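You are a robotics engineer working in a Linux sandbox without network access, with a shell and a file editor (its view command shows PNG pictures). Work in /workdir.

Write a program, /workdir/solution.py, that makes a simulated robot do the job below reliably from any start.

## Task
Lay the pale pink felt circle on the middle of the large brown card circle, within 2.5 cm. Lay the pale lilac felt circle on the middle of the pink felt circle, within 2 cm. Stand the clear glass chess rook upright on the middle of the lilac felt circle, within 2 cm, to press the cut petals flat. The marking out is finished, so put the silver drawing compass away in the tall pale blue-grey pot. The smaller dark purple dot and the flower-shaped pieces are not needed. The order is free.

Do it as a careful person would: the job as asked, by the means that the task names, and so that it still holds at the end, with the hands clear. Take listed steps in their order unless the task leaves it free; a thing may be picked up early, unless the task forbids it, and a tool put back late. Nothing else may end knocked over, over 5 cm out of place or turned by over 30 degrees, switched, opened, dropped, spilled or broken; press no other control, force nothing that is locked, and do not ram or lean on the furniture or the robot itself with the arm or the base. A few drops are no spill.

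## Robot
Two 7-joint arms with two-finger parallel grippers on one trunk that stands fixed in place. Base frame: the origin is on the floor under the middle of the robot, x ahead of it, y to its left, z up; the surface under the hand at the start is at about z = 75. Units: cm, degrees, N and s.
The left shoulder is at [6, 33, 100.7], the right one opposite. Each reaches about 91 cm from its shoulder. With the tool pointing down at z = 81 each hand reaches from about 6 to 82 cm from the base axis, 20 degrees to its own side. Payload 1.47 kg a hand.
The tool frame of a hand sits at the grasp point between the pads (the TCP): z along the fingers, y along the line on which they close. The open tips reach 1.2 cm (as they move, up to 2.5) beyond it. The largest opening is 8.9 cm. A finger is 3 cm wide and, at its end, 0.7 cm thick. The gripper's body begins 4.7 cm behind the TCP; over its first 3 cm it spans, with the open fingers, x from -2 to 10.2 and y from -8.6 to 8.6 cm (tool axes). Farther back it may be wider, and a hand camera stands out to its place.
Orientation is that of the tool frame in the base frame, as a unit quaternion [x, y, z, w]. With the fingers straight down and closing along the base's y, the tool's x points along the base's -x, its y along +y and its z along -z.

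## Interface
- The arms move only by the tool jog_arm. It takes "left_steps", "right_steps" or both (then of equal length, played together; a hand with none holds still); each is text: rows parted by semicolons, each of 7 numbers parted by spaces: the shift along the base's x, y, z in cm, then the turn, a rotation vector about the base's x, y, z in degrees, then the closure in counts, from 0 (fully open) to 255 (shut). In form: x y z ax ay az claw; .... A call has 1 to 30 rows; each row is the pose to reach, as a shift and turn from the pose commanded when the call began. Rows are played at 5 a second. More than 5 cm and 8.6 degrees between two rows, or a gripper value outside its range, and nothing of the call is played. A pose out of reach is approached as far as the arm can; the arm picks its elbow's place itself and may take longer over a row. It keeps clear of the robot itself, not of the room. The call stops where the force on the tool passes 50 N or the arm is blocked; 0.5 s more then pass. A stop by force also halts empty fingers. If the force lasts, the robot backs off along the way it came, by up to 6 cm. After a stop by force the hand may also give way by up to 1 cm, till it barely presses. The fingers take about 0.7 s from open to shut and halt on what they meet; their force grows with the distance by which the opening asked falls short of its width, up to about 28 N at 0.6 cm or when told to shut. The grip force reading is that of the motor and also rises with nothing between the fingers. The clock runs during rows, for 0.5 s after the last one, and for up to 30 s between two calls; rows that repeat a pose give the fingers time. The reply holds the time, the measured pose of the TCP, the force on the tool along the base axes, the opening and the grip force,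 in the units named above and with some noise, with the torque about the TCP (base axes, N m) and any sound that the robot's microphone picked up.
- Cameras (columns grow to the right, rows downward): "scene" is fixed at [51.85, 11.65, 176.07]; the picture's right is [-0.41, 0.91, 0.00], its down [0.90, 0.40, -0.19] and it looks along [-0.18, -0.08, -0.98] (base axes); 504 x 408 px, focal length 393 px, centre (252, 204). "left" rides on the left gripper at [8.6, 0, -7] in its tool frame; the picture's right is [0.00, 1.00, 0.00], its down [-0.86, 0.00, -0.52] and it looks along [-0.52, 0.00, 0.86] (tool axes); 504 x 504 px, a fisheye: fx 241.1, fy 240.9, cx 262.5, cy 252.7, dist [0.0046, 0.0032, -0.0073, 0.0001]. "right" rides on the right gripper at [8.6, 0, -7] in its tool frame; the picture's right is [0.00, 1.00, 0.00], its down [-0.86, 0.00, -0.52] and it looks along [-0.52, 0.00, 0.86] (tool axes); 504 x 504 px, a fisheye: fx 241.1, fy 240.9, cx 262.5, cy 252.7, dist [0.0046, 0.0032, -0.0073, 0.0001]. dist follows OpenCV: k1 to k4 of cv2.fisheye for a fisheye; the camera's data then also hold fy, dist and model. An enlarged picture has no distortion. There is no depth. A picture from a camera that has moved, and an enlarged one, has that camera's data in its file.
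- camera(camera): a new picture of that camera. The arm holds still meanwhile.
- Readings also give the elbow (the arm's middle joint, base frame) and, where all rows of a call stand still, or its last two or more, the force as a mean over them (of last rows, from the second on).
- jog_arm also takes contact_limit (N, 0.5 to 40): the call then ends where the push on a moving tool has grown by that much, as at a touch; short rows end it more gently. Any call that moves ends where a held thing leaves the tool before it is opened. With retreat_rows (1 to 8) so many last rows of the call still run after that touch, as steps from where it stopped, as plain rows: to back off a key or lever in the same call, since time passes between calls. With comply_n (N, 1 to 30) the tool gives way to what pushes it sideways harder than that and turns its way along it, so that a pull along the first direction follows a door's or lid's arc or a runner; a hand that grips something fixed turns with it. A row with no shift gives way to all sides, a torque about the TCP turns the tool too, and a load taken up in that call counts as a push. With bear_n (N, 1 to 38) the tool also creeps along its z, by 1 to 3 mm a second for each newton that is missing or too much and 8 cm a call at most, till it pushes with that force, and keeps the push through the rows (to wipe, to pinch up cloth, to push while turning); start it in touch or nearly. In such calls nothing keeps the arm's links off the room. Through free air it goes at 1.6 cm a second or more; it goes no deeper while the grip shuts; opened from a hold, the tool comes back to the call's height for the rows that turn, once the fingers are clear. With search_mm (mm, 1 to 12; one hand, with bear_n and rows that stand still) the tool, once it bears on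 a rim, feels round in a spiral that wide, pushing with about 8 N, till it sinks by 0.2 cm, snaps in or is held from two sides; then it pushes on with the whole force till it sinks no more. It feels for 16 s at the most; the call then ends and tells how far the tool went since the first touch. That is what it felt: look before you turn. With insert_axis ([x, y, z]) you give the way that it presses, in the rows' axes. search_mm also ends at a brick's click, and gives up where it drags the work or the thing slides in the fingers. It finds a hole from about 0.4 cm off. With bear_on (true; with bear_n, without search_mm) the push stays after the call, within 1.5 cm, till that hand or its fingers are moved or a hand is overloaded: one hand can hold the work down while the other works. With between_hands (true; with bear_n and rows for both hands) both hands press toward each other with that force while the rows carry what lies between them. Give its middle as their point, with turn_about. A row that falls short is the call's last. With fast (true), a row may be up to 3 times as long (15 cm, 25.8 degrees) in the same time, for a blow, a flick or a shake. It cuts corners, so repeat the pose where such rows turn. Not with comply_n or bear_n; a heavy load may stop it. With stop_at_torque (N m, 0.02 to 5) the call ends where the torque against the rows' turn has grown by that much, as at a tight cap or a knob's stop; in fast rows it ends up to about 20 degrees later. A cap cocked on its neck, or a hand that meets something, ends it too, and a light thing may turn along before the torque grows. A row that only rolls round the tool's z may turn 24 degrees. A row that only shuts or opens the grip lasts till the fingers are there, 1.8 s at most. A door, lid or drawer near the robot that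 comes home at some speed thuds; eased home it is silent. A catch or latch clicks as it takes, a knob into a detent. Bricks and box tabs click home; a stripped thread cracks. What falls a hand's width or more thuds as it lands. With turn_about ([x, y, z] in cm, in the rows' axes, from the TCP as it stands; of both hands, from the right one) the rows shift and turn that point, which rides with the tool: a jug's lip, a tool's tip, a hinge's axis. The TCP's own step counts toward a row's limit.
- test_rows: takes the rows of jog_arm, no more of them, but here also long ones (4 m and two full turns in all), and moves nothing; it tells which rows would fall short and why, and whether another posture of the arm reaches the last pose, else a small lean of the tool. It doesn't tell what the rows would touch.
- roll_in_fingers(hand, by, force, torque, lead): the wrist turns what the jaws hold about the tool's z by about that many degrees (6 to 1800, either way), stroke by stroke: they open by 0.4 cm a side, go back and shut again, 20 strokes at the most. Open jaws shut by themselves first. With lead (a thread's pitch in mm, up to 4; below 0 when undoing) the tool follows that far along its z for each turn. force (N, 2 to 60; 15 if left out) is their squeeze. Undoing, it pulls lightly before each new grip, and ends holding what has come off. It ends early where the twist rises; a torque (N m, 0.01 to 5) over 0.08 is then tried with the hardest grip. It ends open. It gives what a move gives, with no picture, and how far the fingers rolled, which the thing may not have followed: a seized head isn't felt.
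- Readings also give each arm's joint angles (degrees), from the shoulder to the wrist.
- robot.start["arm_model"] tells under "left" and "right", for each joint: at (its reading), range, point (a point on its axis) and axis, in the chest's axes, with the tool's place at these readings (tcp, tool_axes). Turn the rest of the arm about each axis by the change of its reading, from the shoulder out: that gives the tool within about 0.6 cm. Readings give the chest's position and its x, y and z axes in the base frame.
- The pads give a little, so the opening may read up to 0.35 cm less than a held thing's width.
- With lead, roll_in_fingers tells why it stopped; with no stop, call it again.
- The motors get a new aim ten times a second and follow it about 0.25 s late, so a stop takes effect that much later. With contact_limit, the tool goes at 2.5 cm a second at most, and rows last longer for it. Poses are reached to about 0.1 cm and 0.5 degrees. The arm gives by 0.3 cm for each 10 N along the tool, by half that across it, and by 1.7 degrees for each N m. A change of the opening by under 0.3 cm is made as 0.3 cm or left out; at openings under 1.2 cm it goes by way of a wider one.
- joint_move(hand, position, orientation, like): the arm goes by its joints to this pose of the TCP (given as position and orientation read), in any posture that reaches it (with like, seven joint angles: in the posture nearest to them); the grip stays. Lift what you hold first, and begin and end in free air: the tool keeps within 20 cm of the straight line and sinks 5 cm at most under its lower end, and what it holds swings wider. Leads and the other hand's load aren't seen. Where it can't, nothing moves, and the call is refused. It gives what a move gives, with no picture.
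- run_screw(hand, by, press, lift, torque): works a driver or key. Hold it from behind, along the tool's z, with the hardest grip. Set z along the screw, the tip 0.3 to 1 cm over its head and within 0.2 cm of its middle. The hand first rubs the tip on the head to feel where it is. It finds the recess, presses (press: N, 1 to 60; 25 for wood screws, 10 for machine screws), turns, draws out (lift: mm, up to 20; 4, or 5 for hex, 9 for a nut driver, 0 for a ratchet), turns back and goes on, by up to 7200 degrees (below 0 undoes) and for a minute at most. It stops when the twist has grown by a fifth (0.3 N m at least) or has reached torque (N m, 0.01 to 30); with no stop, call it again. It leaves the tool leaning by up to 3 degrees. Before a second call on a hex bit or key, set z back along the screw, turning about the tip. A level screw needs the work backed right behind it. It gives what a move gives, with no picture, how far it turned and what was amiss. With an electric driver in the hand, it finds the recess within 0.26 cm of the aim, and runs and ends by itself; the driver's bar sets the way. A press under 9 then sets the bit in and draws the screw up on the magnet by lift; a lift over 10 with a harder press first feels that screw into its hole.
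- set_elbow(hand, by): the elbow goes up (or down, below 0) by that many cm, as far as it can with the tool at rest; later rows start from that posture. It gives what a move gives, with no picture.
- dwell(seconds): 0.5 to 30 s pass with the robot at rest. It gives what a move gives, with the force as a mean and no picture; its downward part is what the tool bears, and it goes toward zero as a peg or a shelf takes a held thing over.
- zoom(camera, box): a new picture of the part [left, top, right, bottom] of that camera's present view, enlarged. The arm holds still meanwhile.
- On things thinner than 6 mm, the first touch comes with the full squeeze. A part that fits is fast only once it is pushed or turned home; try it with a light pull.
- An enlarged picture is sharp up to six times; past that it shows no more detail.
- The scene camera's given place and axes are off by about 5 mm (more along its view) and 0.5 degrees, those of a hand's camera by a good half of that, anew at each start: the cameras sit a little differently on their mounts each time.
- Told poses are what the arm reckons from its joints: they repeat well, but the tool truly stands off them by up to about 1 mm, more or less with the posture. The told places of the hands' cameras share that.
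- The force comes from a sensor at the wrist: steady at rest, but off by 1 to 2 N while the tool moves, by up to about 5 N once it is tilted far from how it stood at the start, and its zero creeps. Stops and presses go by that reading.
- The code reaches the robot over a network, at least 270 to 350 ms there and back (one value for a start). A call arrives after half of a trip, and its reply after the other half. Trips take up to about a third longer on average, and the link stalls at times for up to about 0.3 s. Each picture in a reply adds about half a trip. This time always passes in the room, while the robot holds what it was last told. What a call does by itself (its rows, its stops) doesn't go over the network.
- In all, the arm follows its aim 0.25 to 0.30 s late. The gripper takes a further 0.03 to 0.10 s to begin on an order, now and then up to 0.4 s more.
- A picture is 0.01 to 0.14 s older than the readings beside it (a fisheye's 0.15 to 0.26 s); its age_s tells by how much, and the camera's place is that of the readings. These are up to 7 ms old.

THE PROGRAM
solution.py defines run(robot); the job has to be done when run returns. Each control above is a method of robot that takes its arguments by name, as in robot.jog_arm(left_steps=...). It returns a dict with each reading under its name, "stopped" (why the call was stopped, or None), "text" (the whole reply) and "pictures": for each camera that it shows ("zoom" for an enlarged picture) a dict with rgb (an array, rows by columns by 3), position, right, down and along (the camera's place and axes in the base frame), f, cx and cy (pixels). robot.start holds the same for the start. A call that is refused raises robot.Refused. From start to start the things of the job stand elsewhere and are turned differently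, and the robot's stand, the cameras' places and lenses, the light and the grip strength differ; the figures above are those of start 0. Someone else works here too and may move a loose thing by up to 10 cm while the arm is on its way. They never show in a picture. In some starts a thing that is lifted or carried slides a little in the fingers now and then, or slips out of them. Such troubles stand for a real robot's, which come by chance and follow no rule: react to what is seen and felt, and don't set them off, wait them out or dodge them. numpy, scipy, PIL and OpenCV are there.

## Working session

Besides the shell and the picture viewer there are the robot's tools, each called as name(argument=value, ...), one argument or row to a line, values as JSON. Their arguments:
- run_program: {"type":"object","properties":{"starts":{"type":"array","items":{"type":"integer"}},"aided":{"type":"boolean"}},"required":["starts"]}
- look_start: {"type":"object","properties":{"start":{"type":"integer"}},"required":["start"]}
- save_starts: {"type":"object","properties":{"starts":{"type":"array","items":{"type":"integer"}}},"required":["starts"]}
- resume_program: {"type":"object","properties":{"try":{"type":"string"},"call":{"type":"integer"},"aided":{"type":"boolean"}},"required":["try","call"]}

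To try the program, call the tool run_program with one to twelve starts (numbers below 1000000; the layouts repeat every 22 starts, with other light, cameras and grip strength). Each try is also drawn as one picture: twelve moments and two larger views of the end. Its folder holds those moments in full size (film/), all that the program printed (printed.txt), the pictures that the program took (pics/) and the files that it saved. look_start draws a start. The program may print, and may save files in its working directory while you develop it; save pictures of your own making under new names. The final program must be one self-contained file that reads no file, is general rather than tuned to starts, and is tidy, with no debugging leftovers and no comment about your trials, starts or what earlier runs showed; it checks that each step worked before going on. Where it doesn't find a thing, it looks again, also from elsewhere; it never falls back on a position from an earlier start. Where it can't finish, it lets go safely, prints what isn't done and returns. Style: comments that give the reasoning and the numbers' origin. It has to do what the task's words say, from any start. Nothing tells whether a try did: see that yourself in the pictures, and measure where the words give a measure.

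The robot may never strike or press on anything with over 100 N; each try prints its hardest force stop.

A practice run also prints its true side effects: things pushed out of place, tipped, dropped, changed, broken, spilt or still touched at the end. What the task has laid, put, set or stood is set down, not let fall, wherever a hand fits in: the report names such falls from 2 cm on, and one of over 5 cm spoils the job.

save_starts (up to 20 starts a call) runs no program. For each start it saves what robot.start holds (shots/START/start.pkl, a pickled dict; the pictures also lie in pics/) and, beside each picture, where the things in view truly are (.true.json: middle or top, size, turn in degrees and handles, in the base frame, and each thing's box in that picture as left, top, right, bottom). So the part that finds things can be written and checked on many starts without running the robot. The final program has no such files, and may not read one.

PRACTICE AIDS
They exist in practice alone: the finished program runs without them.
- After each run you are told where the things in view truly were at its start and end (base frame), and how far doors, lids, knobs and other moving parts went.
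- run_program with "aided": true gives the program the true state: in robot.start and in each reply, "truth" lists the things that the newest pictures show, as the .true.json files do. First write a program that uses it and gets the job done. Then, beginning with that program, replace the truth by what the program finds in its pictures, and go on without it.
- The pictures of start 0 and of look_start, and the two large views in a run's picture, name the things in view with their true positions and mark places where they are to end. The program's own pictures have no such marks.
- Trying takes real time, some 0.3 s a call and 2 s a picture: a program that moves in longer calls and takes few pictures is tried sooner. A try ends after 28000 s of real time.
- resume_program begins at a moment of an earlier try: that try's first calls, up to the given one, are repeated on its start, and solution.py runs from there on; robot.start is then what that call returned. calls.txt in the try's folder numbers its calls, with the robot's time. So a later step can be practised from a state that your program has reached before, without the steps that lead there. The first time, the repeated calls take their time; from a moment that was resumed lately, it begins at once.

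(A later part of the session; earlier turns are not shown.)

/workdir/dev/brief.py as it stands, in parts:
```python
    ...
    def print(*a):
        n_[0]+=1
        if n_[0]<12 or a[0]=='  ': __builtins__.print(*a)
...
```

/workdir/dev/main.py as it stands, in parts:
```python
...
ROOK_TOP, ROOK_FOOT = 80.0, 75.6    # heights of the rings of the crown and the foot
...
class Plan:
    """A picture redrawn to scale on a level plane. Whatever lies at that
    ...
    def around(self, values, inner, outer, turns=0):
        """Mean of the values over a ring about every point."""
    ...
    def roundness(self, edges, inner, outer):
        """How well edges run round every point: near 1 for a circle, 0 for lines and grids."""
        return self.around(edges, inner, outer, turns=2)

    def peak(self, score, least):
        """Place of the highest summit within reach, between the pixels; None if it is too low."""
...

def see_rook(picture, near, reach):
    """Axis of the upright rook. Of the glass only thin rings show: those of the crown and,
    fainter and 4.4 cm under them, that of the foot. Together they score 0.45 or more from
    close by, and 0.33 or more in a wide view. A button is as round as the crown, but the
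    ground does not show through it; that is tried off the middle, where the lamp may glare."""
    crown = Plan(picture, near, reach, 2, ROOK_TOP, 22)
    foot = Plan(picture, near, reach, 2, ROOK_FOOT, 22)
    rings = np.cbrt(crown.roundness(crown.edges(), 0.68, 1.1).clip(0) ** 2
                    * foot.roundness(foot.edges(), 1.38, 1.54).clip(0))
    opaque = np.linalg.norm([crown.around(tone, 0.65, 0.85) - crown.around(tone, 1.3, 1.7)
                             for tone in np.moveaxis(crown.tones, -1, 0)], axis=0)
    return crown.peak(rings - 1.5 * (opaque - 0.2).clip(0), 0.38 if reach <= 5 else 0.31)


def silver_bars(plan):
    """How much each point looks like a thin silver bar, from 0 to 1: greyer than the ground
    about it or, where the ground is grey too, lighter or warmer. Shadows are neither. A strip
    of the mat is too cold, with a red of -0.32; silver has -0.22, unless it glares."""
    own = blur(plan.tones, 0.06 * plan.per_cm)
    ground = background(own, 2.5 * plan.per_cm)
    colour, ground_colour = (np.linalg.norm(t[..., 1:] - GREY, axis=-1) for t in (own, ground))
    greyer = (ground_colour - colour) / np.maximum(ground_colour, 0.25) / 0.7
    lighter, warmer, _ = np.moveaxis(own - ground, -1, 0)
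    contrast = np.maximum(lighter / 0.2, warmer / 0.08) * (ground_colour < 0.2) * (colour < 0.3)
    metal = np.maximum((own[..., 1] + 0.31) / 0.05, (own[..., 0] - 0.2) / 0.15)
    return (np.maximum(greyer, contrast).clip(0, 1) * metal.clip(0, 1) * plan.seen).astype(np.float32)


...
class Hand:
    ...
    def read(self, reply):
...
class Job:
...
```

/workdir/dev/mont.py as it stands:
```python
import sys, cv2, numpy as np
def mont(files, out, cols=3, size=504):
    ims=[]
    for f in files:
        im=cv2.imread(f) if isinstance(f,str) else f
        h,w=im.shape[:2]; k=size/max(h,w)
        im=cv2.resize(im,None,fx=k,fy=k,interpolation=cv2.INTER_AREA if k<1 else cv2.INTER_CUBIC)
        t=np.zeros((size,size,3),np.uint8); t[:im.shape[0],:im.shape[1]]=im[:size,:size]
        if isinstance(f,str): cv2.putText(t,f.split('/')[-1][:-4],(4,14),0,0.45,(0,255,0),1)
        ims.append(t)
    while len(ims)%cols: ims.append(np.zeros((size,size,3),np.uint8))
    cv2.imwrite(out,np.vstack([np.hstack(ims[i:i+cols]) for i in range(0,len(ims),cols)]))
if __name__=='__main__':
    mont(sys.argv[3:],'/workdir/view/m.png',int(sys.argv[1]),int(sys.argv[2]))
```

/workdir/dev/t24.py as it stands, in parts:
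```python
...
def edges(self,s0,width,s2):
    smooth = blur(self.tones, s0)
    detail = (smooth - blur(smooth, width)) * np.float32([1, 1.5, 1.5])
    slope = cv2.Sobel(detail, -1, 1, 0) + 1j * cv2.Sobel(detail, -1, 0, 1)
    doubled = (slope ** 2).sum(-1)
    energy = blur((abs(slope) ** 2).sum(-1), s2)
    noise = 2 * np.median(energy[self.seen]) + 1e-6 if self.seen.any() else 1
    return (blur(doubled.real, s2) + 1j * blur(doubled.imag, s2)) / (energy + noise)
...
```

```bash
cd /workdir && sed -n 330,905p dev/main.py
```

```text
        for heading, spread in itertools.product(headings, spreads):
            score = cv2.matchTemplate(bars, compass_kernel(plan, heading, spread), cv2.TM_CCORR)
            _, top, _, corner = cv2.minMaxLoc(score)
            fits.append((top, heading, spread, *np.add(corner, (len(bars) - len(score)) // 2)))
        top, heading, spread, column, row = max(fits)
        near, reach = plan.xy[row, column], 1.5
        headings, spreads = heading + np.arange(-6, 7, 1.5), np.clip(spread + np.arange(-6, 7, 3), 10, 60)
    LAST[0] = top  #DEV
    return np.array([*near, heading]) if top > least else None


def see_change(before, after):
    """A function that tells, from 0 to 1, how much two pictures from one place differ at
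    given points. Exposure and shadows change broad areas, and are left out."""
    # The arm settles by a few pixels between the two, so they are first laid on each other.
    old, new = (cv2.cvtColor(picture['rgb'], cv2.COLOR_RGB2GRAY) for picture in (before, after))
    corners = cv2.goodFeaturesToTrack(old, 200, 0.01, 12)
    warp, _ = cv2.estimateAffine2D(corners, cv2.calcOpticalFlowPyrLK(old, new, corners, None)[0],
                                   ransacReprojThreshold=1)
    aligned = cv2.warpAffine(before['rgb'], warp, new.shape[::-1], borderMode=cv2.BORDER_REPLICATE)
    difference = blur(tones(after['rgb']) - tones(aligned), 1)
    thin = np.linalg.norm(difference - background(difference, 61), axis=-1)
    change = np.clip(thin / 0.2, 0, 1)

    def at(points):
        column, row = np.moveaxis(np.rint(project(after, points)).astype(int), -1, 0)
        return change[row.clip(0, len(change) - 1), column.clip(0, change.shape[1] - 1)].mean()

    return at


def see_held_compass(change, tcp, turn):
    """Sag and slide of the compass in the fingers, from the side; None if it is not there.
    Legs that are pressed together score over 0.6, and legs that are still apart under 0.4."""
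    fits = []
    # The last 0.9 cm, needle and lead, are too thin to show.
    lengths, past = np.linspace(3, LEG - 1.1, 30), np.linspace(LEG - 0.6, LEG + 0.4, 6)
    for sag, slide in itertools.product(np.arange(-30, 92, 1.5), np.arange(-2.5, 2.6, 0.25)):
        across = turn.apply([unit(sag)[1], 0, unit(sag)[0]])
        legs, beyond = (tcp + held_compass(sag, slide, part) @ turn.as_matrix().T
                        for part in (lengths, past))
        for shift in np.arange(-0.9, 1, 0.15):       # the camera's own error
            beside = np.stack([legs + (shift + side) * across for side in (-1, 1)])
            on = legs + shift * across
            score = (change(on) - change(beside)
                     + 0.25 * (change(on[:, -6:]) - change(beyond + shift * across)))
            # That error can mimic a small sag or slide, so no change at all is preferred.
            fits.append((score - 0.02 * min(abs(sag), 5) - 0.08 * min(abs(slide), 1), sag, slide))
    score, sag, slide = max(fits)
    LAST[0] = score  #DEV
    return (sag, slide) if score > 0.45 else None


# How to see each thing, and the height at which a picture of it is enlarged, if it is.
SIGHT = {
    'card': (see_card, None),
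    'pink': (lambda *view: see_felt(*view, lilac=False), None),
    'lilac': (lambda *view: see_felt(*view, lilac=True), None),
    'pot': (see_pot, None),
    'rook': (see_rook, 77.5),
    'compass': (see_compass, 75.5),
}


# -------------------------------------------------------------------- motion

class Hand:
    """One arm with its gripper and camera. Its yaw is counted on past a full turn,
    so that the wrist always rolls the way that its stop allows."""

    def __init__(self, robot, side):
        self.robot, self.side = robot, side
        self.sign = 1 if side == 'left' else -1
        self.shoulder = np.array([6, 33 * self.sign])
        self.claw = 0
        self.camera_error = np.zeros(3)     # in the tool frame
        # The last joint tells roughly how far the wrist is rolled from the middle of its range.
        self.yaw = (self.outward(robot.start[side + '_position'])
                    + self.sign * robot.start[side + '_joint angles'][-1])
        self.read(robot.start)

    def read(self, reply):
        self.position = np.array(reply[self.side + '_position'], float)
        self.turn = Rotation.from_quat(reply[self.side + '_orientation'])
        self.opening = reply[self.side + '_opening']
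        self.support = reply[self.side + '_wrist_force'][2]
        _, closing, fingers = self.turn.as_matrix().T
        self.yaw += (bearing(closing) - 90 - self.yaw + 180) % 360 - 180
        self.pitch = bearing([-fingers[2], -fingers[:2] @ unit(self.yaw)])

    def outward(self, place):
        """The yaw with the camera on the far side of a place: the middle of the wrist's range."""
        return bearing(place[:2] - self.shoulder) + 180 * self.sign

    def allowed(self, yaw, place):
        """The yaw nearest to this one that the wrist can take at a place. Its stop leaves
        a gap of about 35 degrees, with the camera toward the shoulder."""
        middle = self.outward(place) - 11 * self.sign
        return middle + np.clip((yaw - middle + 180) % 360 - 180, -162, 162)

    def play(self, rows, **options):
        text = '; '.join(' '.join(f'{value:.3f}' for value in row[:6]) + f' {round(row[6])}'
                         for row in rows)
        reply = self.robot.jog_arm(**{self.side + '_steps': text}, **options)
        self.read(reply)
        return reply['stopped']

    def move(self, goal, yaw=None, pitch=None, step=4.0, touch=None):
        """Goes straight to a pose, by that step a row. With touch (N) it may stop at a
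        contact, and tells whether it has; any other stop or shortfall is trouble."""
        start = np.array([*self.position, self.yaw, self.pitch])
        way = np.array([*goal, self.yaw if yaw is None else yaw,
                        self.pitch if pitch is None else pitch]) - start
        # Rows may turn by 8.6 degrees, and a call has 30 at most.
        count = math.ceil(max(np.linalg.norm(way[:3]) / step, np.linalg.norm(way[3:]) / 7.5, 1))
        poses = start + np.outer(np.arange(1, count + 1) / count, way)
        for first in range(0, count, 22):
            rows = [[*(pose[:3] - self.position),
                     *(attitude(*pose[3:]) * self.turn.inv()).as_rotvec(degrees=True), self.claw]
                    for pose in poses[first:first + 22]]
            stopped = self.play(rows, **({'contact_limit': touch} if touch else {}))
            if stopped and touch:
                return True
            if stopped:
                raise Trouble(f'the {self.side} hand was stopped: {stopped}')
            if np.linalg.norm(self.position - poses[first:first + 22][-1, :3]) > 1:
                raise OutOfReach(f'the {self.side} hand cannot reach {np.round(goal)}')
        return False

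    def lift(self, height, step=2.0):
        if self.position[2] < height - 0.5:
            self.move([*self.position[:2], height], step=step)

    def travel(self, place, height, yaw, pitch=0):
        """Goes over a place, clear of all that stands on the way."""
        self.lift(HOVER)
        self.move([*place[:2], max(height, HOVER)], yaw, pitch)
        if height < HOVER:
            self.move([*place[:2], height], step=2)

    def park(self):
        """Out of the other arm's way and the scene camera's view."""
        place = np.array([32, 40 * self.sign])
        if apart(self.position, place) > 1:
            self.lift(SURVEY - 4)
            self.move([*place, 108], self.outward(place), 0)

    def look_down(self, place):
        """Brings the camera straight over a place. With the hand leaning by 30 degrees it
        looks along its axis, where it sees best; close to the shoulder there is no room for that."""
        yaw = self.outward(place)
        pitch = float(np.clip(2 * (apart(place, self.shoulder) - 26), 0, 30))
        goal = np.array([*place[:2], SURVEY + 7]) - attitude(yaw, pitch).apply(CAMERA)
        self.lift(HOVER)
        self.claw = 0       # wide open, the fingers hide the least
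        self.move(goal, yaw, pitch)

    def feel_down(self, expected):
        """Lowers the TCP until it touches, about at the expected height, and tells where.
        The arm stops 0.3 s late, so the last centimetres go at 0.75 cm a second."""
        place = self.position[:2]
        if not (self.move([*place, expected + 1.2], step=0.5, touch=4)
                or self.move([*place, expected - 1.5], step=0.15, touch=2)):
            raise Trouble(f'the {self.side} hand has found nothing to touch')
        return self.position[2]

    def fingers(self, opening, rows=6, **options):
        """Brings the fingers to an opening, evenly over that many rows."""
        claw = 255 * (1 - opening / STROKE)
        claws = [*np.linspace(self.claw, claw, rows + 1)[1:], claw, claw]
        self.claw = claw
        self.play([[0] * 6 + [value] for value in claws], **options)

    def picture(self, centre=None, reach=None):
        """A picture; with a centre, enlarged to that reach about it."""
        whole = self.robot.camera(camera=self.side)['pictures'][self.side]
        picture = whole = with_wood(whole)
        if centre is not None:
            pixel = project(whole, centre)
            half = whole['f'] * math.atan(reach / np.linalg.norm(centre - whole['position']))
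            box = np.clip([*(pixel - half), *(pixel + half)], 0, len(whole['rgb']))
            picture = self.robot.zoom(camera=self.side, box=[int(v) for v in box])['pictures']['zoom']
        return dict(picture, wood=whole['wood'],
                    position=picture['position'] + self.turn.apply(self.camera_error))

    def see(self, name, near, reach):
        """Where a new picture shows a thing, within about that reach of a place; or None."""
        finder, height = SIGHT[name]
        near = np.array(near[:2])
        if height is None:
            return finder(self.picture(), near, reach)
        size = LEG if name == 'compass' else 2.5
        return finder(self.picture(np.array([*near, height]), reach + size), near, reach)


# ----------------------------------------------------------------------- job

class Job:
    def __init__(self, robot):
        self.robot = robot
        self.left, self.right = Hand(robot, 'left'), Hand(robot, 'right')
        self.places = {}        # where each thing was last seen
        self.homes = {}         # where each was first taken from
        self.load = None        # hand and name of what is being carried
        self.lacking = LAYERS[1:]       # in the stack, at the last look
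        self.searches = 0
        self.pinches = 0        # failed pinches in a row

    def make_way(self, hand):
        (self.right if hand is self.left else self.left).park()

    # Finding things

    def overview(self):
        """First guesses from the scene camera, good to 1.5 cm. It does not show the glass."""
        self.left.park()
        self.right.park()
        picture = with_wood(self.robot.camera(camera='scene')['pictures']['scene'])
        for name in ('card', 'pink', 'lilac', 'pot', 'compass'):
            place = SIGHT[name][0](picture, MIDDLE, 34)
            if place is not None:
                self.places[name] = place

    def viewpoints(self, hand, name):
        """Where the thing was last seen, then a grid over the table from there outward.
        The grid keeps to the middle strip, since tall things stand at both ends, and
        is shifted from search to search, to give other views."""
        last = self.places.get(name)
        if last is not None and apart(last, hand.shoulder) < CAMERA_REACH:
            yield last[:2]
        self.searches += 1
        shift = 5 * (self.searches % 3 - 1)
        grid = np.array(list(itertools.product(np.arange(32, 80, 15) + shift, range(-20, 26, 15))))
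        yield from sorted((spot for spot in grid if 28 < apart(spot, hand.shoulder) < CAMERA_REACH),
                          key=lambda spot: apart(spot, MIDDLE if last is None else last))

    def sightings(self, hand, name):
        """Yields places of the thing for as long as the caller turns them down."""
        self.make_way(hand)
        for spot in self.viewpoints(hand, name):
            for _ in range(2):      # a thing that has just been moved is still close by
                with contextlib.suppress(OutOfReach):       # nearly over it will do
                    hand.look_down(spot)
                place = hand.see(name, spot, 10)
                if place is None:
                    break
                yield place
        raise Trouble(f'the {name} is nowhere to be seen')

    def find(self, hand, name):
        """Place of a thing; the camera ends straight over it."""
        for place in self.sightings(hand, name):
            if apart(hand.position + hand.turn.apply(CAMERA), place) > 1:
                hand.look_down(place)
                place = hand.see(name, place, 3)
            if place is not None:
                self.places[name] = place
                return place

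    def approach(self, hand, name, grip, opening):
        """Brings the open fingers close over a thing, and sees that it is still there.
        grip(place) gives the TCP's x and y, the yaw and the pitch for it."""
        for place in self.sightings(hand, name):
            spot, yaw, pitch = grip(place)
            if apart(spot, hand.shoulder) > UPRIGHT_REACH + 4 + REACH_PER_DEGREE * pitch:
                continue
            hand.fingers(opening, 1)
            hand.travel(spot, HOVER, yaw, pitch)
            place = hand.see(name, place, 3)
            if place is None:
                continue
            spot, yaw, pitch = grip(place)
            hand.move([*spot, CLOSE], yaw, pitch, step=2)
            again = hand.see(name, place, 3)
            if again is not None and apart(again, place) < 0.8:
                self.places[name] = place
                self.homes.setdefault(name, place[:2])
                return place

    def calibrate(self, hand):
        """The camera sits about 3 mm off its given place. That error turns with the hand,
        so it is half the difference between two views of one disc from opposite sides."""
        place = self.find(hand, 'pink')
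        views = []
        for side in (-90, 90):
            hand.travel(place, HOVER, hand.outward(place) + side)
            views.append(hand.see('pink', place, 3))
        if views[0] is None or views[1] is None or apart(*views) > 2.5:
            raise Trouble('the pink circle has moved between two views')
        hand.camera_error += hand.turn.inv().apply([*(views[0] - views[1]) / 2, 0])

    # Holding things

    def check_hold(self):
        """Shut on nothing, the fingers read 0; on the felt 0.25, the compass 1.2, the rook 2."""
        hand, name = self.load
        least, most = {'compass': (0.8, 1.7), 'rook': (1.6, 2.5)}.get(name, (0.14, 0.8))
        if not least < hand.opening < most:
            raise Trouble(f'the fingers stand {hand.opening:.2f} cm apart: no proper hold on the {name}')

    def carry(self, goal, yaw=None, pitch=None, step=2.0):
        hand, name = self.load
        try:
            hand.move(goal, yaw, pitch, step)
        finally:
            self.places[name] = hand.position[:2]       # where to look, should it have fallen
        self.check_hold()

    def let_go(self):
        """Lays down whatever is still held after trouble, where it came from, and backs off."""
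        if self.load is None:
            return
        hand, name = self.load
        hand.fingers(0, 1)
        if hand.opening > 0.14:
            home = self.homes[name]
            self.make_way(hand)
            if apart(hand.position, home) > 1.5:
                # The compass goes back over the pot's rim; the others stay low.
                hand.lift(SURVEY if name == 'compass' else CLOSE)
                hand.move([*home, hand.position[2]], hand.allowed(hand.yaw, home),
                          hand.pitch if name == 'rook' else 0, step=2)
            hand.feel_down(ROOK_TOP + 0.6 if name == 'rook' else TABLE + FINGERTIP)
            hand.fingers(hand.opening + 2.5)
            self.places[name] = home
        else:
            # Shut on nothing, they may still rest on the thing, and be stopped as they leave it.
            hand.move(hand.position + [0, 0, 2], step=1, touch=10)
        self.load = None
        hand.lift(HOVER)

    # The compass

    def compass_step(self):
        """What is still to do about the compass, or None."""
        pot = self.find(self.left, 'pot')
        picture = self.left.picture(np.array([*pot, POT_RIM]), 5)
        return None if pot_is_filled(picture, pot) else self.stow_compass

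    def take_compass(self):
        """Takes it just under the pivot, with the head toward the camera. The fingers
        press the legs together, so that they go into the pot."""
        hand = self.left

        def grip(place):
            spot = place[:2] - HELD_PIVOT[0] * unit(place[2])
            return spot, hand.allowed(place[2] + 180, spot), 0

        # The open legs are 2.6 cm wide at the fingers' far edge; this leaves 1.1 cm a side.
        self.approach(hand, 'compass', grip, 4.8)
        if hand.feel_down(TABLE + FINGERTIP) > TABLE + FINGERTIP + 1.2:
            raise Trouble('the fingers have met something over the compass')
        # The legs are only 0.5 cm high, and a finger may have landed on the edge of the mat,
        # so the hand feels down anew as the fingers come in. They grow 0.15 cm longer in all,
        # and are lifted by as much, not to drag a piece of felt along.
        for opening in (2.9, 2.0):
            hand.move(hand.position + [0, 0, 0.15])
            hand.fingers(opening, 2)
            hand.move(hand.position - [0, 0, 1], step=0.1, touch=2)
        hand.move(hand.position + [0, 0, 0.12])
        support = hand.support
        hand.fingers(0, 6)
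        self.load = hand, 'compass'
        self.check_hold()
        if hand.support > support + 3:
            raise Trouble('the fingers have ridden up on the compass')
        self.carry(hand.position + [0, 0, 3], step=1)
        self.carry([*hand.position[:2], HOVER - 2])

    def watch_pot(self, pot, aim):
        """Turns the right camera on the space over the pot, from 40 cm to the side."""
        hand = self.right
        camera = np.array([*(pot - 40 * unit(aim + 75)), 104])
        yaw = hand.allowed(aim + 75, camera)
        hand.move(camera - attitude(yaw, -40).apply(CAMERA), yaw, -40)

    def stow_compass(self):
        hand = self.left
        self.take_compass()

        # The pot is placed anew from close by, with the camera nearly over it.
        pot = self.places['pot']
        yaw = hand.outward(pot)
        ahead = -unit(yaw)
        self.carry([*(pot - 10 * ahead), HOVER + 2], yaw, step=3)
        pot = hand.see('pot', pot, 3)
        if pot is None:
            raise Trouble('the pot is no longer where it was')

        # The compass may have turned in the fingers. The other camera tells how it hangs,
        # from a picture without it and one with it.
        self.carry([*(pot - 18 * ahead), HOVER + 2])
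        self.watch_pot(pot, yaw - 180)
        view = np.array([*(pot + ahead), POT_RIM + 5.5]), 9
        before = self.right.picture(*view)
        self.carry([*pot, POT_RIM + 12], pitch=65)
        change = see_change(before, self.right.picture(*view))
        hang = see_held_compass(change, hand.position, hand.turn)
        if hang is None:
            raise Trouble('the compass does not hang from the fingers as it should')

        # The points start over the middle of the mouth, where they have the most room.
        pitch, beyond, height = deepest_fit(*hang)
        points = attitude(yaw, pitch).apply(held_compass(*hang, [LEG]).mean((0, 1)))
        self.carry([*pot, POT_RIM + 1.5] - points, yaw, pitch, step=1)
        goal = np.array([*(pot + beyond * ahead), height])
        if hand.move(goal, step=0.4, touch=2) and hand.position[2] > height + 1.5:
            raise Trouble('the compass has touched something on its way into the pot')
        self.check_hold()
        hand.fingers(2.0, 3)
        self.load = None
        hand.move(hand.position + [0, 0, 3] - hand.turn.apply([0, 0, 6]), step=1)
        self.right.park()
        hand.lift(SURVEY)

    # The stack

    def stack_step(self):
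        """What is still to do about the stack, or None."""
        hand = self.right
        former = self.places.get('card')
        card = self.find(hand, 'card')
        seen = {'card': card}
        for name in LAYERS[1:]:
            brought = name in self.places and apart(self.places[name], card) < 14
            seen[name] = hand.see(name, card, 5) if brought else None
        if seen['lilac'] is not None and former is not None and 'pink' in self.places:
            pink = self.places['pink'] + card - former
            if apart(pink, seen['lilac']) < 4:
                seen['pink'] = pink     # covered, so where on the card it was last seen
        self.places.update({name: place for name, place in seen.items() if place is not None})

        for level, (below, name) in enumerate(zip(LAYERS, LAYERS[1:]), 1):
            if seen[name] is not None and apart(seen[name], seen[below]) < LIMITS[name]:
                continue
            self.lacking = LAYERS[level:]
            for above in LAYERS[:level:-1]:     # what lies on top has to come off first
                if seen[above] is not None and apart(seen[above], card) < 6:
                    return lambda: self.shift(above, None)
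            return lambda: self.shift(name, below)
        return None

    def shift(self, name, below):
        """Puts a layer on the one below it or, without that, back where it came from."""
        if name == 'rook':
            self.take_rook()
            self.set_rook(self.bring_over(below))
        else:
            width = self.take_felt(name)
            self.lay_felt(self.bring_over(below), width)

    def bring_over(self, below):
        """Carries the load until the camera is over its target, and places that anew."""
        hand, name = self.load
        if below is None:
            return self.homes[name]
        target = self.places[below]
        self.carry([*(target - hand.turn.apply(CAMERA)[:2].clip(-9, 9)), hand.position[2]], step=2.5)
        target = hand.see(below, target, 3)
        if target is None:
            raise Trouble(f'the {below} circle is no longer where it was')
        self.places[below] = target
        return target

    def take_felt(self, name):
        """Pinches up a fold in the middle of the circle, and tells from what opening.
        A narrow fold leaves little crease; after a miss it takes more, and bears harder."""
        hand = self.right
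        width, force = 2.8 + 0.4 * min(self.pinches, 3), 3 + min(self.pinches, 3)
        # One yaw for both circles lays their creases into each other.
        yaw = hand.outward(self.places['card'])
        self.approach(hand, name, lambda place: (place, yaw, 0), width)
        if hand.feel_down(TABLE + FINGERTIP) > TABLE + FINGERTIP + 1.8:
            raise Trouble(f'the fingers have met something over the {name} circle')
        hand.fingers(width, 1, bear_n=force)
        hand.fingers(0, bear_n=force)
        self.load = hand, name
        self.pinches += 1
        self.check_hold()
        self.carry(hand.position + [0, 0, 3.5], step=1)
        self.pinches = 0
        return width

    def lay_felt(self, target, width):
        """Spreads the fold again as it was gathered, and pats its crease flat."""
        hand, name = self.load
        self.carry([*target, hand.position[2]])
        hand.feel_down(TABLE + FINGERTIP + 0.2)
        self.check_hold()
        hand.fingers(0, 1, bear_n=3)
        hand.fingers(width, bear_n=3)       # wider, the fingers would drag the card
        self.load = None
        hand.move(hand.position + [0, 0, 3], step=1)
        hand.fingers(0.2, 2)
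        hand.feel_down(TABLE + FINGERTIP + 0.2)
        hand.fingers(0.2, 4, bear_n=5)
        hand.lift(CLOSE)
        hand.fingers(6, 1)

    def take_rook(self):
        """Takes the crown between the pads, which then reach 1 cm under it."""
        hand = self.right

        def grip(place):
            # Far out the hand has to lean; the pads still lie flat on the crown.
            excess = apart(place, hand.shoulder) - UPRIGHT_REACH
            pitch = float(np.clip(excess / REACH_PER_DEGREE, 0, 35))
            yaw = hand.outward(place)
            if 'pot' in self.places and apart(place, self.places['pot']) < 15 and not pitch:
                yaw = hand.allowed(bearing(self.places['pot'] - place), place)   # camera averted
            return place - attitude(yaw, pitch).apply([0, 0, 1])[:2], yaw, pitch

        self.approach(hand, 'rook', grip, 6)
        if hand.move([*hand.position[:2], ROOK_TOP + 0.6], step=0.5, touch=3):
            raise Trouble('the fingers have met something beside the rook')
        hand.fingers(0, 8)
        self.load = hand, 'rook'
        self.check_hold()
        self.carry(hand.position + [0, 0, 2], step=0.7)

    def set_rook(self, target):
        hand, _ = self.load
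        spot = target - hand.turn.apply([0, 0, 1])[:2]
        # Higher for the last stretch: the crease stands up 1 cm, and the rook may hang low.
        self.carry([*hand.position[:2], CLOSE])
        self.carry([*spot, CLOSE])
        hand.feel_down(ROOK_TOP + 0.7)
        self.check_hold()
        hand.fingers(0, 3, bear_n=4)
        hand.fingers(5.5)
        self.load = None
        hand.lift(HOVER)

    # The whole

    def attempt(self, action):
        """Runs an action with empty hands, and tells whether it went through."""
        try:
            self.let_go()
            action()
        except (Trouble, self.robot.Refused) as trouble:
            print('Trouble:', trouble)
            return False
        return True

    def see_through(self, next_step, rounds):
        """Looks and acts by turns, and tells whether a look has found nothing left to do."""
        for rounds_left in range(rounds, -1, -1):
            due = []
            if not self.attempt(lambda: due.append(next_step())):
                continue
            if due[0] is None:
                return True
            if rounds_left:
                self.attempt(due[0])
        return False


def run(robot):
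    job = Job(robot)
    job.attempt(job.overview)
    for hand in (job.right, job.left):
        for _ in range(2):      # the job can be done without, only less exactly
            if job.attempt(lambda: job.calibrate(hand)):
                break
    # The compass takes one round and the stack three; the others are for mishaps.
    stowed = job.see_through(job.compass_step, 6)
    stacked = job.see_through(job.stack_step, 14)
    job.attempt(job.left.park)
    job.attempt(job.right.park)
    if not stowed:
        print('Not done: the compass is not in the pot.')
    if not stacked:
        print('Not done: these are not in their place on the card:', ', '.join(job.lacking))
    if stowed and stacked:
        print('Done: the stack is built, and the compass is in the pot.')
```

```bash
cd /workdir/dev && cat rk.py t24.py t21.py; ls ../runs | tail -12; ls /tmp/rkd.pkl
```

```text
"""cached rook views"""
import sys, glob, os, pickle
from common import *
import main as M
from main import *
def unaided(run,t,first=150,limit=30):
    fs=sorted(glob.glob('/workdir/runs/'+run+'/pics/*.png')); n=0
    for a,b in zip(fs,fs[1:]):
        if b.endswith('zoom.png') and int(os.path.basename(b)[:3])>first and n<limit:
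            w=M.with_wood(loadpic(a)); p=dict(loadpic(b),wood=w['wood'])
            c=p['position']+p['along']*(77.5-p['position'][2])/p['along'][2]; n+=1
            yield run[4:]+'/'+os.path.basename(b)[:3],p,c[:2],10,{'centre':[*t,77.8]}
if __name__=='__main__':
    import t16
    D=list(t16.data())+list(unaided('026_start3010',(51,17.2),limit=36))
    pickle.dump(D,open('/tmp/rkd.pkl','wb')); print(len(D),sum(d[3]>6 for d in D))
import pickle,sys
from rk import *
D=pickle.load(open('/tmp/rkd.pkl','rb'))
def edges(self,s0,width,s2):
    smooth = blur(self.tones, s0)
    detail = (smooth - blur(smooth, width)) * np.float32([1, 1.5, 1.5])
    slope = cv2.Sobel(detail, -1, 1, 0) + 1j * cv2.Sobel(detail, -1, 0, 1)
    doubled = (slope ** 2).sum(-1)
    energy = blur((abs(slope) ** 2).sum(-1), s2)
    noise = 2 * np.median(energy[self.seen]) + 1e-6 if self.seen.any() else 1
    return (blur(doubled.real, s2) + 1j * blur(doubled.imag, s2)) / (energy + noise)
V=eval(sys.argv[1])
def one(i):
    name,p,near,reach,t=D[i]
    crown = Plan(p, near, reach, 2, ROOK_TOP, 22); foot = Plan(p, near, reach, 2, ROOK_FOOT, 22)
    op = np.linalg.norm([crown.around(tone, 0.65, 0.85) - crown.around(tone, 1.3, 1.7) for tone in np.moveaxis(crown.tones, -1, 0)], axis=0)
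    d=np.full(op.shape,99.) if t is None else np.linalg.norm(crown.xy-t['centre'][:2],axis=-1)
    inside=t is not None and abs(near-t['centre'][:2]).max()<reach-1 and t['centre'][2]<79.5
    out=[]
    for v in V:
        c=crown.roundness(edges(crown,*v), 0.68, 1.1).clip(0); f=foot.roundness(edges(foot,*v), 1.38, 1.54).clip(0)
        s=(np.cbrt(c*c*f)-(op-0.2).clip(0)*1.5)*crown.within
        b=np.unravel_index((s*(d>3)).argmax(),s.shape)
        out.append(((s*(d<1)).max() if inside else np.nan,s[b],*crown.xy[b]))
    return out
from multiprocessing import Pool
with Pool(2) as P: R=np.array(P.map(one,range(len(D)),4))
pickle.dump((V,R),open('/tmp/rk2.pkl','wb'))
wide=np.array([d[3]>6 for d in D]); soft=np.array(['3010' in d[0] for d in D])
for k,v in enumerate(V):
    def lo(m): x=R[m,k,0]; return np.sort(x[~np.isnan(x)])[:7].round(2)
    def hi(m): return np.sort(R[m,k,1])[::-1][:7].round(2)
    print(v,'\n  wide T',lo(wide&~soft),'soft T',lo(soft),'\n  wide F',hi(wide),'q90 %.2f'%np.percentile(R[wide,k,1],90),'\n  near T',lo(~wide),'F',hi(~wide))
import sys,glob,os,json
from common import *
import main as M
from main import *
d='/workdir/runs/'+sys.argv[1]+'/pics/'
t=np.array(eval(sys.argv[2]))
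fs=sorted(glob.glob(d+'*.png'))
from mont import mont
ims=[]; n=0
for a,b in zip(fs,fs[1:]):
    if b.endswith('zoom.png') and int(os.path.basename(b)[:3])>150:
        w=M.with_wood(loadpic(a)); p=dict(loadpic(b),wood=w['wood'])
        c=p['position']+p['along']*(77.5-p['position'][2])/p['along'][2]
        if abs(c[:2]-t).max()>12: continue
        r=M.see_rook(p,c[:2],10); s=M.LAST[0]
        crown=Plan(p,t,1,2,ROOK_TOP,22); foot=Plan(p,t,1,2,ROOK_FOOT,22)
        cr=crown.roundness(crown.edges(),.68,1.1); fo=foot.roundness(foot.edges(),1.38,1.54)
        op=np.linalg.norm([crown.around(tone, 0.65, 0.85) - crown.around(tone, 1.3, 1.7) for tone in np.moveaxis(crown.tones, -1, 0)], axis=0)
        k=np.unravel_index(np.argmax(cr*crown.within),cr.shape)
        print(os.path.basename(b),c.round(0),None if r is None else r.round(1),round(s,2),'crown %.2f foot %.2f (max %.2f) opaque %.2f'%(cr[k],fo[k],(fo*foot.within).max(),op[k]))
        u=M.project(p,[*t,78]); im=p['rgb'][:,:,::-1].copy()
        ims+=[im,cv2.getRectSubPix(im,(130,130),tuple(map(float,u)))]
        n+=1
        if n>=6: break
mont(ims,'/workdir/view/m.png',6,240)
023_start2016
023_start2017
024_start2011
024_start2016
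025_start2011
025_start2016
026_start3008
026_start3009
026_start3010
026_start3011
026_start3012
026_start3013
/tmp/rkd.pkl
```

```bash
cd /workdir/dev && OMP_NUM_THREADS=1 python3 t24.py "[(0.6,1.4,1),(0.8,1.6,1)]" && cat > t26.py <<'E'
import pickle,numpy as np
D=pickle.load(open('/tmp/rkd.pkl','rb')); V,R=pickle.load(open('/tmp/rk2.pkl','rb'))
wide=np.array([d[3]>6 for d in D]); soft=np.array(['3010' in d[0] for d in D])
print('wide false pct',np.percentile(R[wide&~soft,0,1],[10,25,50,75,90]).round(2),'soft',np.percentile(R[soft,0,1],[10,25,50,75,90]).round(2))
for d,r in zip(D,R):
    if '3010' in d[0] and (not np.isnan(r[0,0]) or r[0,1]>0.22): print(d[0],np.round(d[2]),r[0].round(2),r[1].round(2))
E
python3 t26.py; cat x4.py; cat build.py
```

```text
(0.6, 1.4, 1) 
  wide T [0.01 0.33 0.38 0.41 0.44 0.45 0.45] soft T [0.21 0.24 0.25 0.26 0.28 0.29] 
  wide F [0.49 0.42 0.35 0.34 0.34 0.31 0.3 ] q90 0.27 
  near T [0.46 0.48 0.48 0.49 0.49 0.49 0.49] F [0.32 0.29 0.29 0.28 0.28 0.28 0.28]
(0.8, 1.6, 1) 
  wide T [0.01 0.35 0.39 0.43 0.44 0.46 0.48] soft T [0.24 0.28 0.28 0.3  0.31 0.32] 
  wide F [0.52 0.43 0.4  0.36 0.35 0.34 0.33] q90 0.28 
  near T [0.45 0.46 0.47 0.47 0.47 0.47 0.47] F [0.35 0.31 0.31 0.31 0.3  0.3  0.29]
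wide false pct [0.13 0.16 0.18 0.23 0.27] soft [0.08 0.1  0.13 0.15 0.19]
start3010/166 [47. 10.] [ 0.28  0.11 36.66 15.57] [ 0.31  0.12 36.66 15.57]
start3010/189 [47. 25.] [ 0.29  0.1  40.22 24.31] [ 0.32  0.12 40.22 24.31]
start3010/215 [52. 10.] [ 0.24  0.11 45.74  9.14] [ 0.28  0.13 45.74  9.14]
start3010/235 [52. 25.] [ 0.26  0.14 59.79 22.75] [ 0.3   0.16 59.79 22.75]
start3010/261 [57. 10.] [ 0.25  0.1  63.9  18.42] [ 0.28  0.13 63.9  18.42]
start3010/284 [57. 25.] [ 0.21  0.14 60.66 22.85] [ 0.24  0.16 63.8  19.12]

_run2 = run
def run(robot):
    class Keep:
        Refused = robot.Refused
        start = robot.start
        def __getattr__(s, k):
            def f(**kw):
                r = getattr(robot, k)(**kw)
                if k == 'jog_arm': s.start = r
                return r
            return f
    R = Keep(); job = Job(R); job.right.park(); h = job.left
    tr = {t['name']: t for t in robot.start['truth']}
    pos = np.array(tr['glass chess rook']['centre'][:2])
    new = np.array([53, 29.5]) if pos[1] > 15 else np.array([65, 16.5])
    h.fingers(6, 1); h.travel(pos, CLOSE, h.outward(pos)); h.move([*pos, 80.6], step=.5); h.fingers(0, 8)
    h.move([*pos, 83], step=1); h.move([*new, 83], step=2); h.feel_down(80.7); h.fingers(5.5); h.lift(HOVER); h.park()
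    Job.compass_step = lambda s: None
    _run2(R)
import sys
s=open('/workdir/dev/main.py').read()
if sys.argv[1]=='dev':
    s+=open('/workdir/dev/tail.py').read()
    for extra in sys.argv[2:]: s+=open(extra).read()
else:
    s=''.join(l for l in s.splitlines(True) if '#DEV' not in l)
open('/workdir/solution.py','w').write(s)
```

```bash
cd /workdir/dev && cat > t27.py <<'E'
import pickle,sys
from rk import *
D=pickle.load(open('/tmp/rkd.pkl','rb'))
def one(i):
    name,p,near,reach,t=D[i]
    crown = Plan(p, near, reach, 2, ROOK_TOP, 22); foot = Plan(p, near, reach, 2, ROOK_FOOT, 22)
    op = np.linalg.norm([crown.around(tone, 0.65, 0.85) - crown.around(tone, 1.3, 1.7) for tone in np.moveaxis(crown.tones, -1, 0)], axis=0)
    d=np.full(op.shape,99.) if t is None else np.linalg.norm(crown.xy-t['centre'][:2],axis=-1)
    inside=t is not None and abs(near-t['centre'][:2]).max()<reach-1 and t['centre'][2]<79.5
    c=crown.roundness(crown.edges(), 0.68, 1.1).clip(0); f=foot.roundness(foot.edges(), 1.38, 1.54).clip(0)
    s=(np.cbrt(c*c*f)-(op-0.2).clip(0)*1.5)*crown.within
    b=np.unravel_index((s*(d>3)).argmax(),s.shape)
    return [(s*(d<1)).max() if inside else np.nan,s[b],*np.percentile(s[crown.within],[90,95,99,99.7])]
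from multiprocessing import Pool
with Pool(2) as P: R=np.array(P.map(one,range(len(D)),4))
pickle.dump(R,open('/tmp/rk3.pkl','wb'))
wide=np.array([d[3]>6 for d in D]); soft=np.array(['3010' in d[0] for d in D])
for k in range(2,6):
    T=R[:,0]/R[:,k]; F=R[:,1]/R[:,k]
    def lo(m): x=T[m]; return np.sort(x[~np.isnan(x)])[:7].round(1)
    print(k,'level',np.percentile(R[wide&~soft,k],[10,50,90]).round(3),np.percentile(R[soft,k],[10,50,90]).round(3),'\n wide T',lo(wide&~soft),'soft T',lo(soft),'\n wide F',np.percentile(F[wide],[50,75,90,95]).round(1),'near T',lo(~wide),'F',np.percentile(F[~wide],[50,90,100]).round(1))
E
OMP_NUM_THREADS=1 python3 t27.py; cat tail.py
```

```text
2 level [0.01  0.018 0.034] [0.008 0.011 0.016] 
 wide T [ 0.8 13.  13.1 13.9 15.4 16.4 16.5] soft T [12.  13.6 16.1 17.3 20.8 21.6] 
 wide F [10.  15.  21.1 24.5] near T [7.2 7.8 7.8 8.3 8.9 9.2 9.2] F [2.7 4.  nan]
3 level [0.021 0.042 0.065] [0.014 0.021 0.031] 
 wide T [0.4 7.6 8.1 8.3 8.3 8.6 8.8] soft T [ 7.2  8.   9.5  9.6 11.5 11.9] 
 wide F [ 4.6  6.2  9.5 11.8] near T [3.8 4.2 4.2 4.3 4.3 4.6 4.8] F [1.3 2.2 nan]
4 level [0.061 0.097 0.127] [0.036 0.057 0.08 ] 
 wide T [0.2 3.2 4.1 4.1 4.1 4.2 4.3] soft T [3.  3.5 3.6 3.8 4.2 5.9] 
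 wide F [2.  2.4 3.2 3.7] near T [1.3 1.3 1.3 1.3 1.3 1.3 1.4] F [0.3 1.4 3.6]
5 level [0.087 0.13  0.179] [0.051 0.082 0.102] 
 wide T [0.2 2.5 3.  3.  3.2 3.2 3.3] soft T [2.4 2.5 2.9 3.1 3.1 4.2] 
 wide F [1.5 1.7 2.1 2.5] near T [1.1 1.1 1.1 1.1 1.1 1.1 1.1] F [0.2 1.2 1.7]


# ---- development logging
import json as _json, builtins as _b, time as _time
_out = open('out.txt', 'w'); _LOG = []; _T = {}; _now = [0]
_N = {'card': 'large card circle', 'pink': 'pink felt circle', 'lilac': 'lilac felt circle', 'pot': 'pencil pot', 'compass': 'drawing compass', 'rook': 'glass chess rook'}
def log(*a): _b.print('%5.0f' % _now[0], *a, file=_out, flush=True)
def print(*a): log('PRINT', *a); _b.print(*[str(x)[:110] for x in a])
class _Proxy:
    def __init__(s, r): s.r = r; s.start = r.start; s.Refused = r.Refused; s.n = 0
    def __getattr__(s, k):
        def f(**kw):
            r = getattr(s.r, k)(**kw); s.n += 1; _now[0] = r.get('t', 0)
            if k in ('camera', 'zoom'):
                tr = {t['name']: t for t in r.get('truth') or [] if t['name'] in _N.values() or t['name'] == 'compass leg'}
                _T.update(tr)
                _LOG.append({'tag': k, 'n': s.n, 'truth': tr, 'r': {a: v for a, v in r.items() if a.startswith(('left', 'right'))}})
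                _json.dump(_LOG, open('log.json', 'w'))
            else:
                h = 'left' if 'left_steps' in kw else 'right'
                note = [l[:150] for l in r['text'].split('\n') if 'out of reach' in l or 'sound' in l.lower() or 'heard' in l.lower()]
                log('   #%d' % s.n, h[0], np.round(r[h + '_position'], 1), 'o', r[h + '_opening'], 'F', r[h + '_wrist_force'], 'J', r[h + '_joint angles'][4:], 'ez', r[h + '_elbow'][2], {a: v for a, v in kw.items() if 'steps' not in a} or '', (r['stopped'] or '')[:160], note or '')
            return r
        return f
def _truth(name):
    t = _T.get(_N[name])
    if not t: return None
    c = np.array(t['centre'][:2])
    return c + 3.5 * unit(t['yaw']) if name == 'compass' else c
_see = Hand.see
def see(s, name, near, reach):
    p = _see(s, name, near, reach); t = _truth(name)
    _LOG[-1]['tag'] = 'see_' + name; _LOG[-1]['near'] = [float(v) for v in near[:2]]; _LOG[-1]['reach'] = reach; _LOG[-1]['err'] = s.camera_error.tolist()
    log('SEE', name, 'pic', _LOG[-1]['n'], None if p is None else np.round(p, 2), 'score %.2f' % LAST[0], 'err', None if p is None or t is None else np.round(p[:2] - t, 2), 'true', None if t is None else t.round(1))
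    return p
Hand.see = see
def _wrap(name):
    g = globals()[name]
    def f(*a):
        r = g(*a); c = _T.get('drawing compass', {})
        if _LOG: _LOG[-1]['tag'] = name
        log('FN', name, r, LAST[0], {k: c.get(k) for k in ('centre', 'tilt', 'foot_top_z')}); return r
    globals()[name] = f
for _n in ('pot_is_filled', 'see_held_compass', 'deepest_fit'): _wrap(_n)
_run = run
def run(robot):
    _run(_Proxy(robot))
    log('END', {k: [_T[v].get(a) for a in ('centre', 'tilt', 'top_z', 'lies_open') if a in _T[v]] for k, v in _N.items() if v in _T})/workdir/dev/t27.py:19: RuntimeWarning: divide by zero encountered in divide
  T=R[:,0]/R[:,k]; F=R[:,1]/R[:,k]
numpy/lib/_function_base_impl.py:4671: RuntimeWarning: invalid value encountered in subtract
  diff_b_a = subtract(b, a)
```

```bash
cd /workdir/dev && python3 - <<'E'
s=open('main.py').read()
old=s[s.index("def see_rook("):s.index("def silver_bars")]
new='''def see_rook(picture, near, reach):
    """Axis of the upright rook. Of the glass only thin rings show: those of the crown and,
    fainter and 4.4 cm under them, that of the foot. Together they score 0.45 or more from
    close by. A button is as round as the crown, but the ground does not show through it;
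    that is tried off the middle, where the lamp may glare."""
    crown = Plan(picture, near, reach, 2, ROOK_TOP, 22)
    foot = Plan(picture, near, reach, 2, ROOK_FOOT, 22)
    rings = np.cbrt(crown.roundness(crown.edges(), 0.68, 1.1).clip(0) ** 2
                    * foot.roundness(foot.edges(), 1.38, 1.54).clip(0))
    opaque = np.linalg.norm([crown.around(tone, 0.65, 0.85) - crown.around(tone, 1.3, 1.7)
                             for tone in np.moveaxis(crown.tones, -1, 0)], axis=0)
    score = rings - 1.5 * (opaque - 0.2).clip(0)
    if reach <= 5:
        return crown.peak(score, 0.38)
    # A wide view is only a lead. A soft lens lowers all its scores alike,
    # but the rook still has three times those of the clutter.
    clutter = np.percentile(score[crown.within], 99)
    return crown.peak(score, np.clip(2.7 * clutter, 0.15, 0.31))


'''
open('main.py','w').write(s.replace(old,new))
E
cat > x5.py <<'E'

Job.compass_step = lambda s: None
E
cd .. && python3 dev/build.py dev && cat dev/brief.py
```

```text
import sys,re,glob
for d in sorted(sum((glob.glob('/workdir/runs/'+a+'*') for a in sys.argv[1:]),[])):
    try: L=open(d+'/out.txt').read().split('\n')
    except FileNotFoundError: print(d,'no out'); continue
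    sc={}; n_=[0]
    def print(*a):
        n_[0]+=1
        if n_[0]<12 or a[0]=='  ': __builtins__.print(*a)
    print('==',d.split('/')[-1])
    for l in L:
        m=re.search(r'SEE (\w+) pic (\d+) (None|\[.*?\]) score (\S+) err (None|\[.*?\]) true (.*)',l)
        if m:
            n,pic,p,s,e,t=m.groups()
            big=e!='None' and max(abs(float(v)) for v in e[1:-1].split())>1.0
            sc.setdefault(n,[]).append(('-' if p=='None' else '!' if big else '')+s.replace('0.','.'))
            if big: print('  BIG',l.strip()[:130])
        elif 'PRINT' in l and 'Done' not in l: print(' ',l.strip().replace("'",'').replace(' ','',0)[:330])
        elif 'FN' in l and 'deepest' not in l and 'False 0.0 ' not in l: print(' ',re.sub(r'np.float\d+|\{.*','',re.sub(r'(\.\d\d)\d+',r'\1',l.strip()))[:100])
        elif 'out of reach' in l or 'sound' in l.lower() or 'heard' in l.lower() or 'blocked' in l: print('  NOTE',l.strip()[:30],l.strip()[-130:])
    print('  ',' | '.join(k+' '+' '.join(v) for k,v in sc.items()))
```

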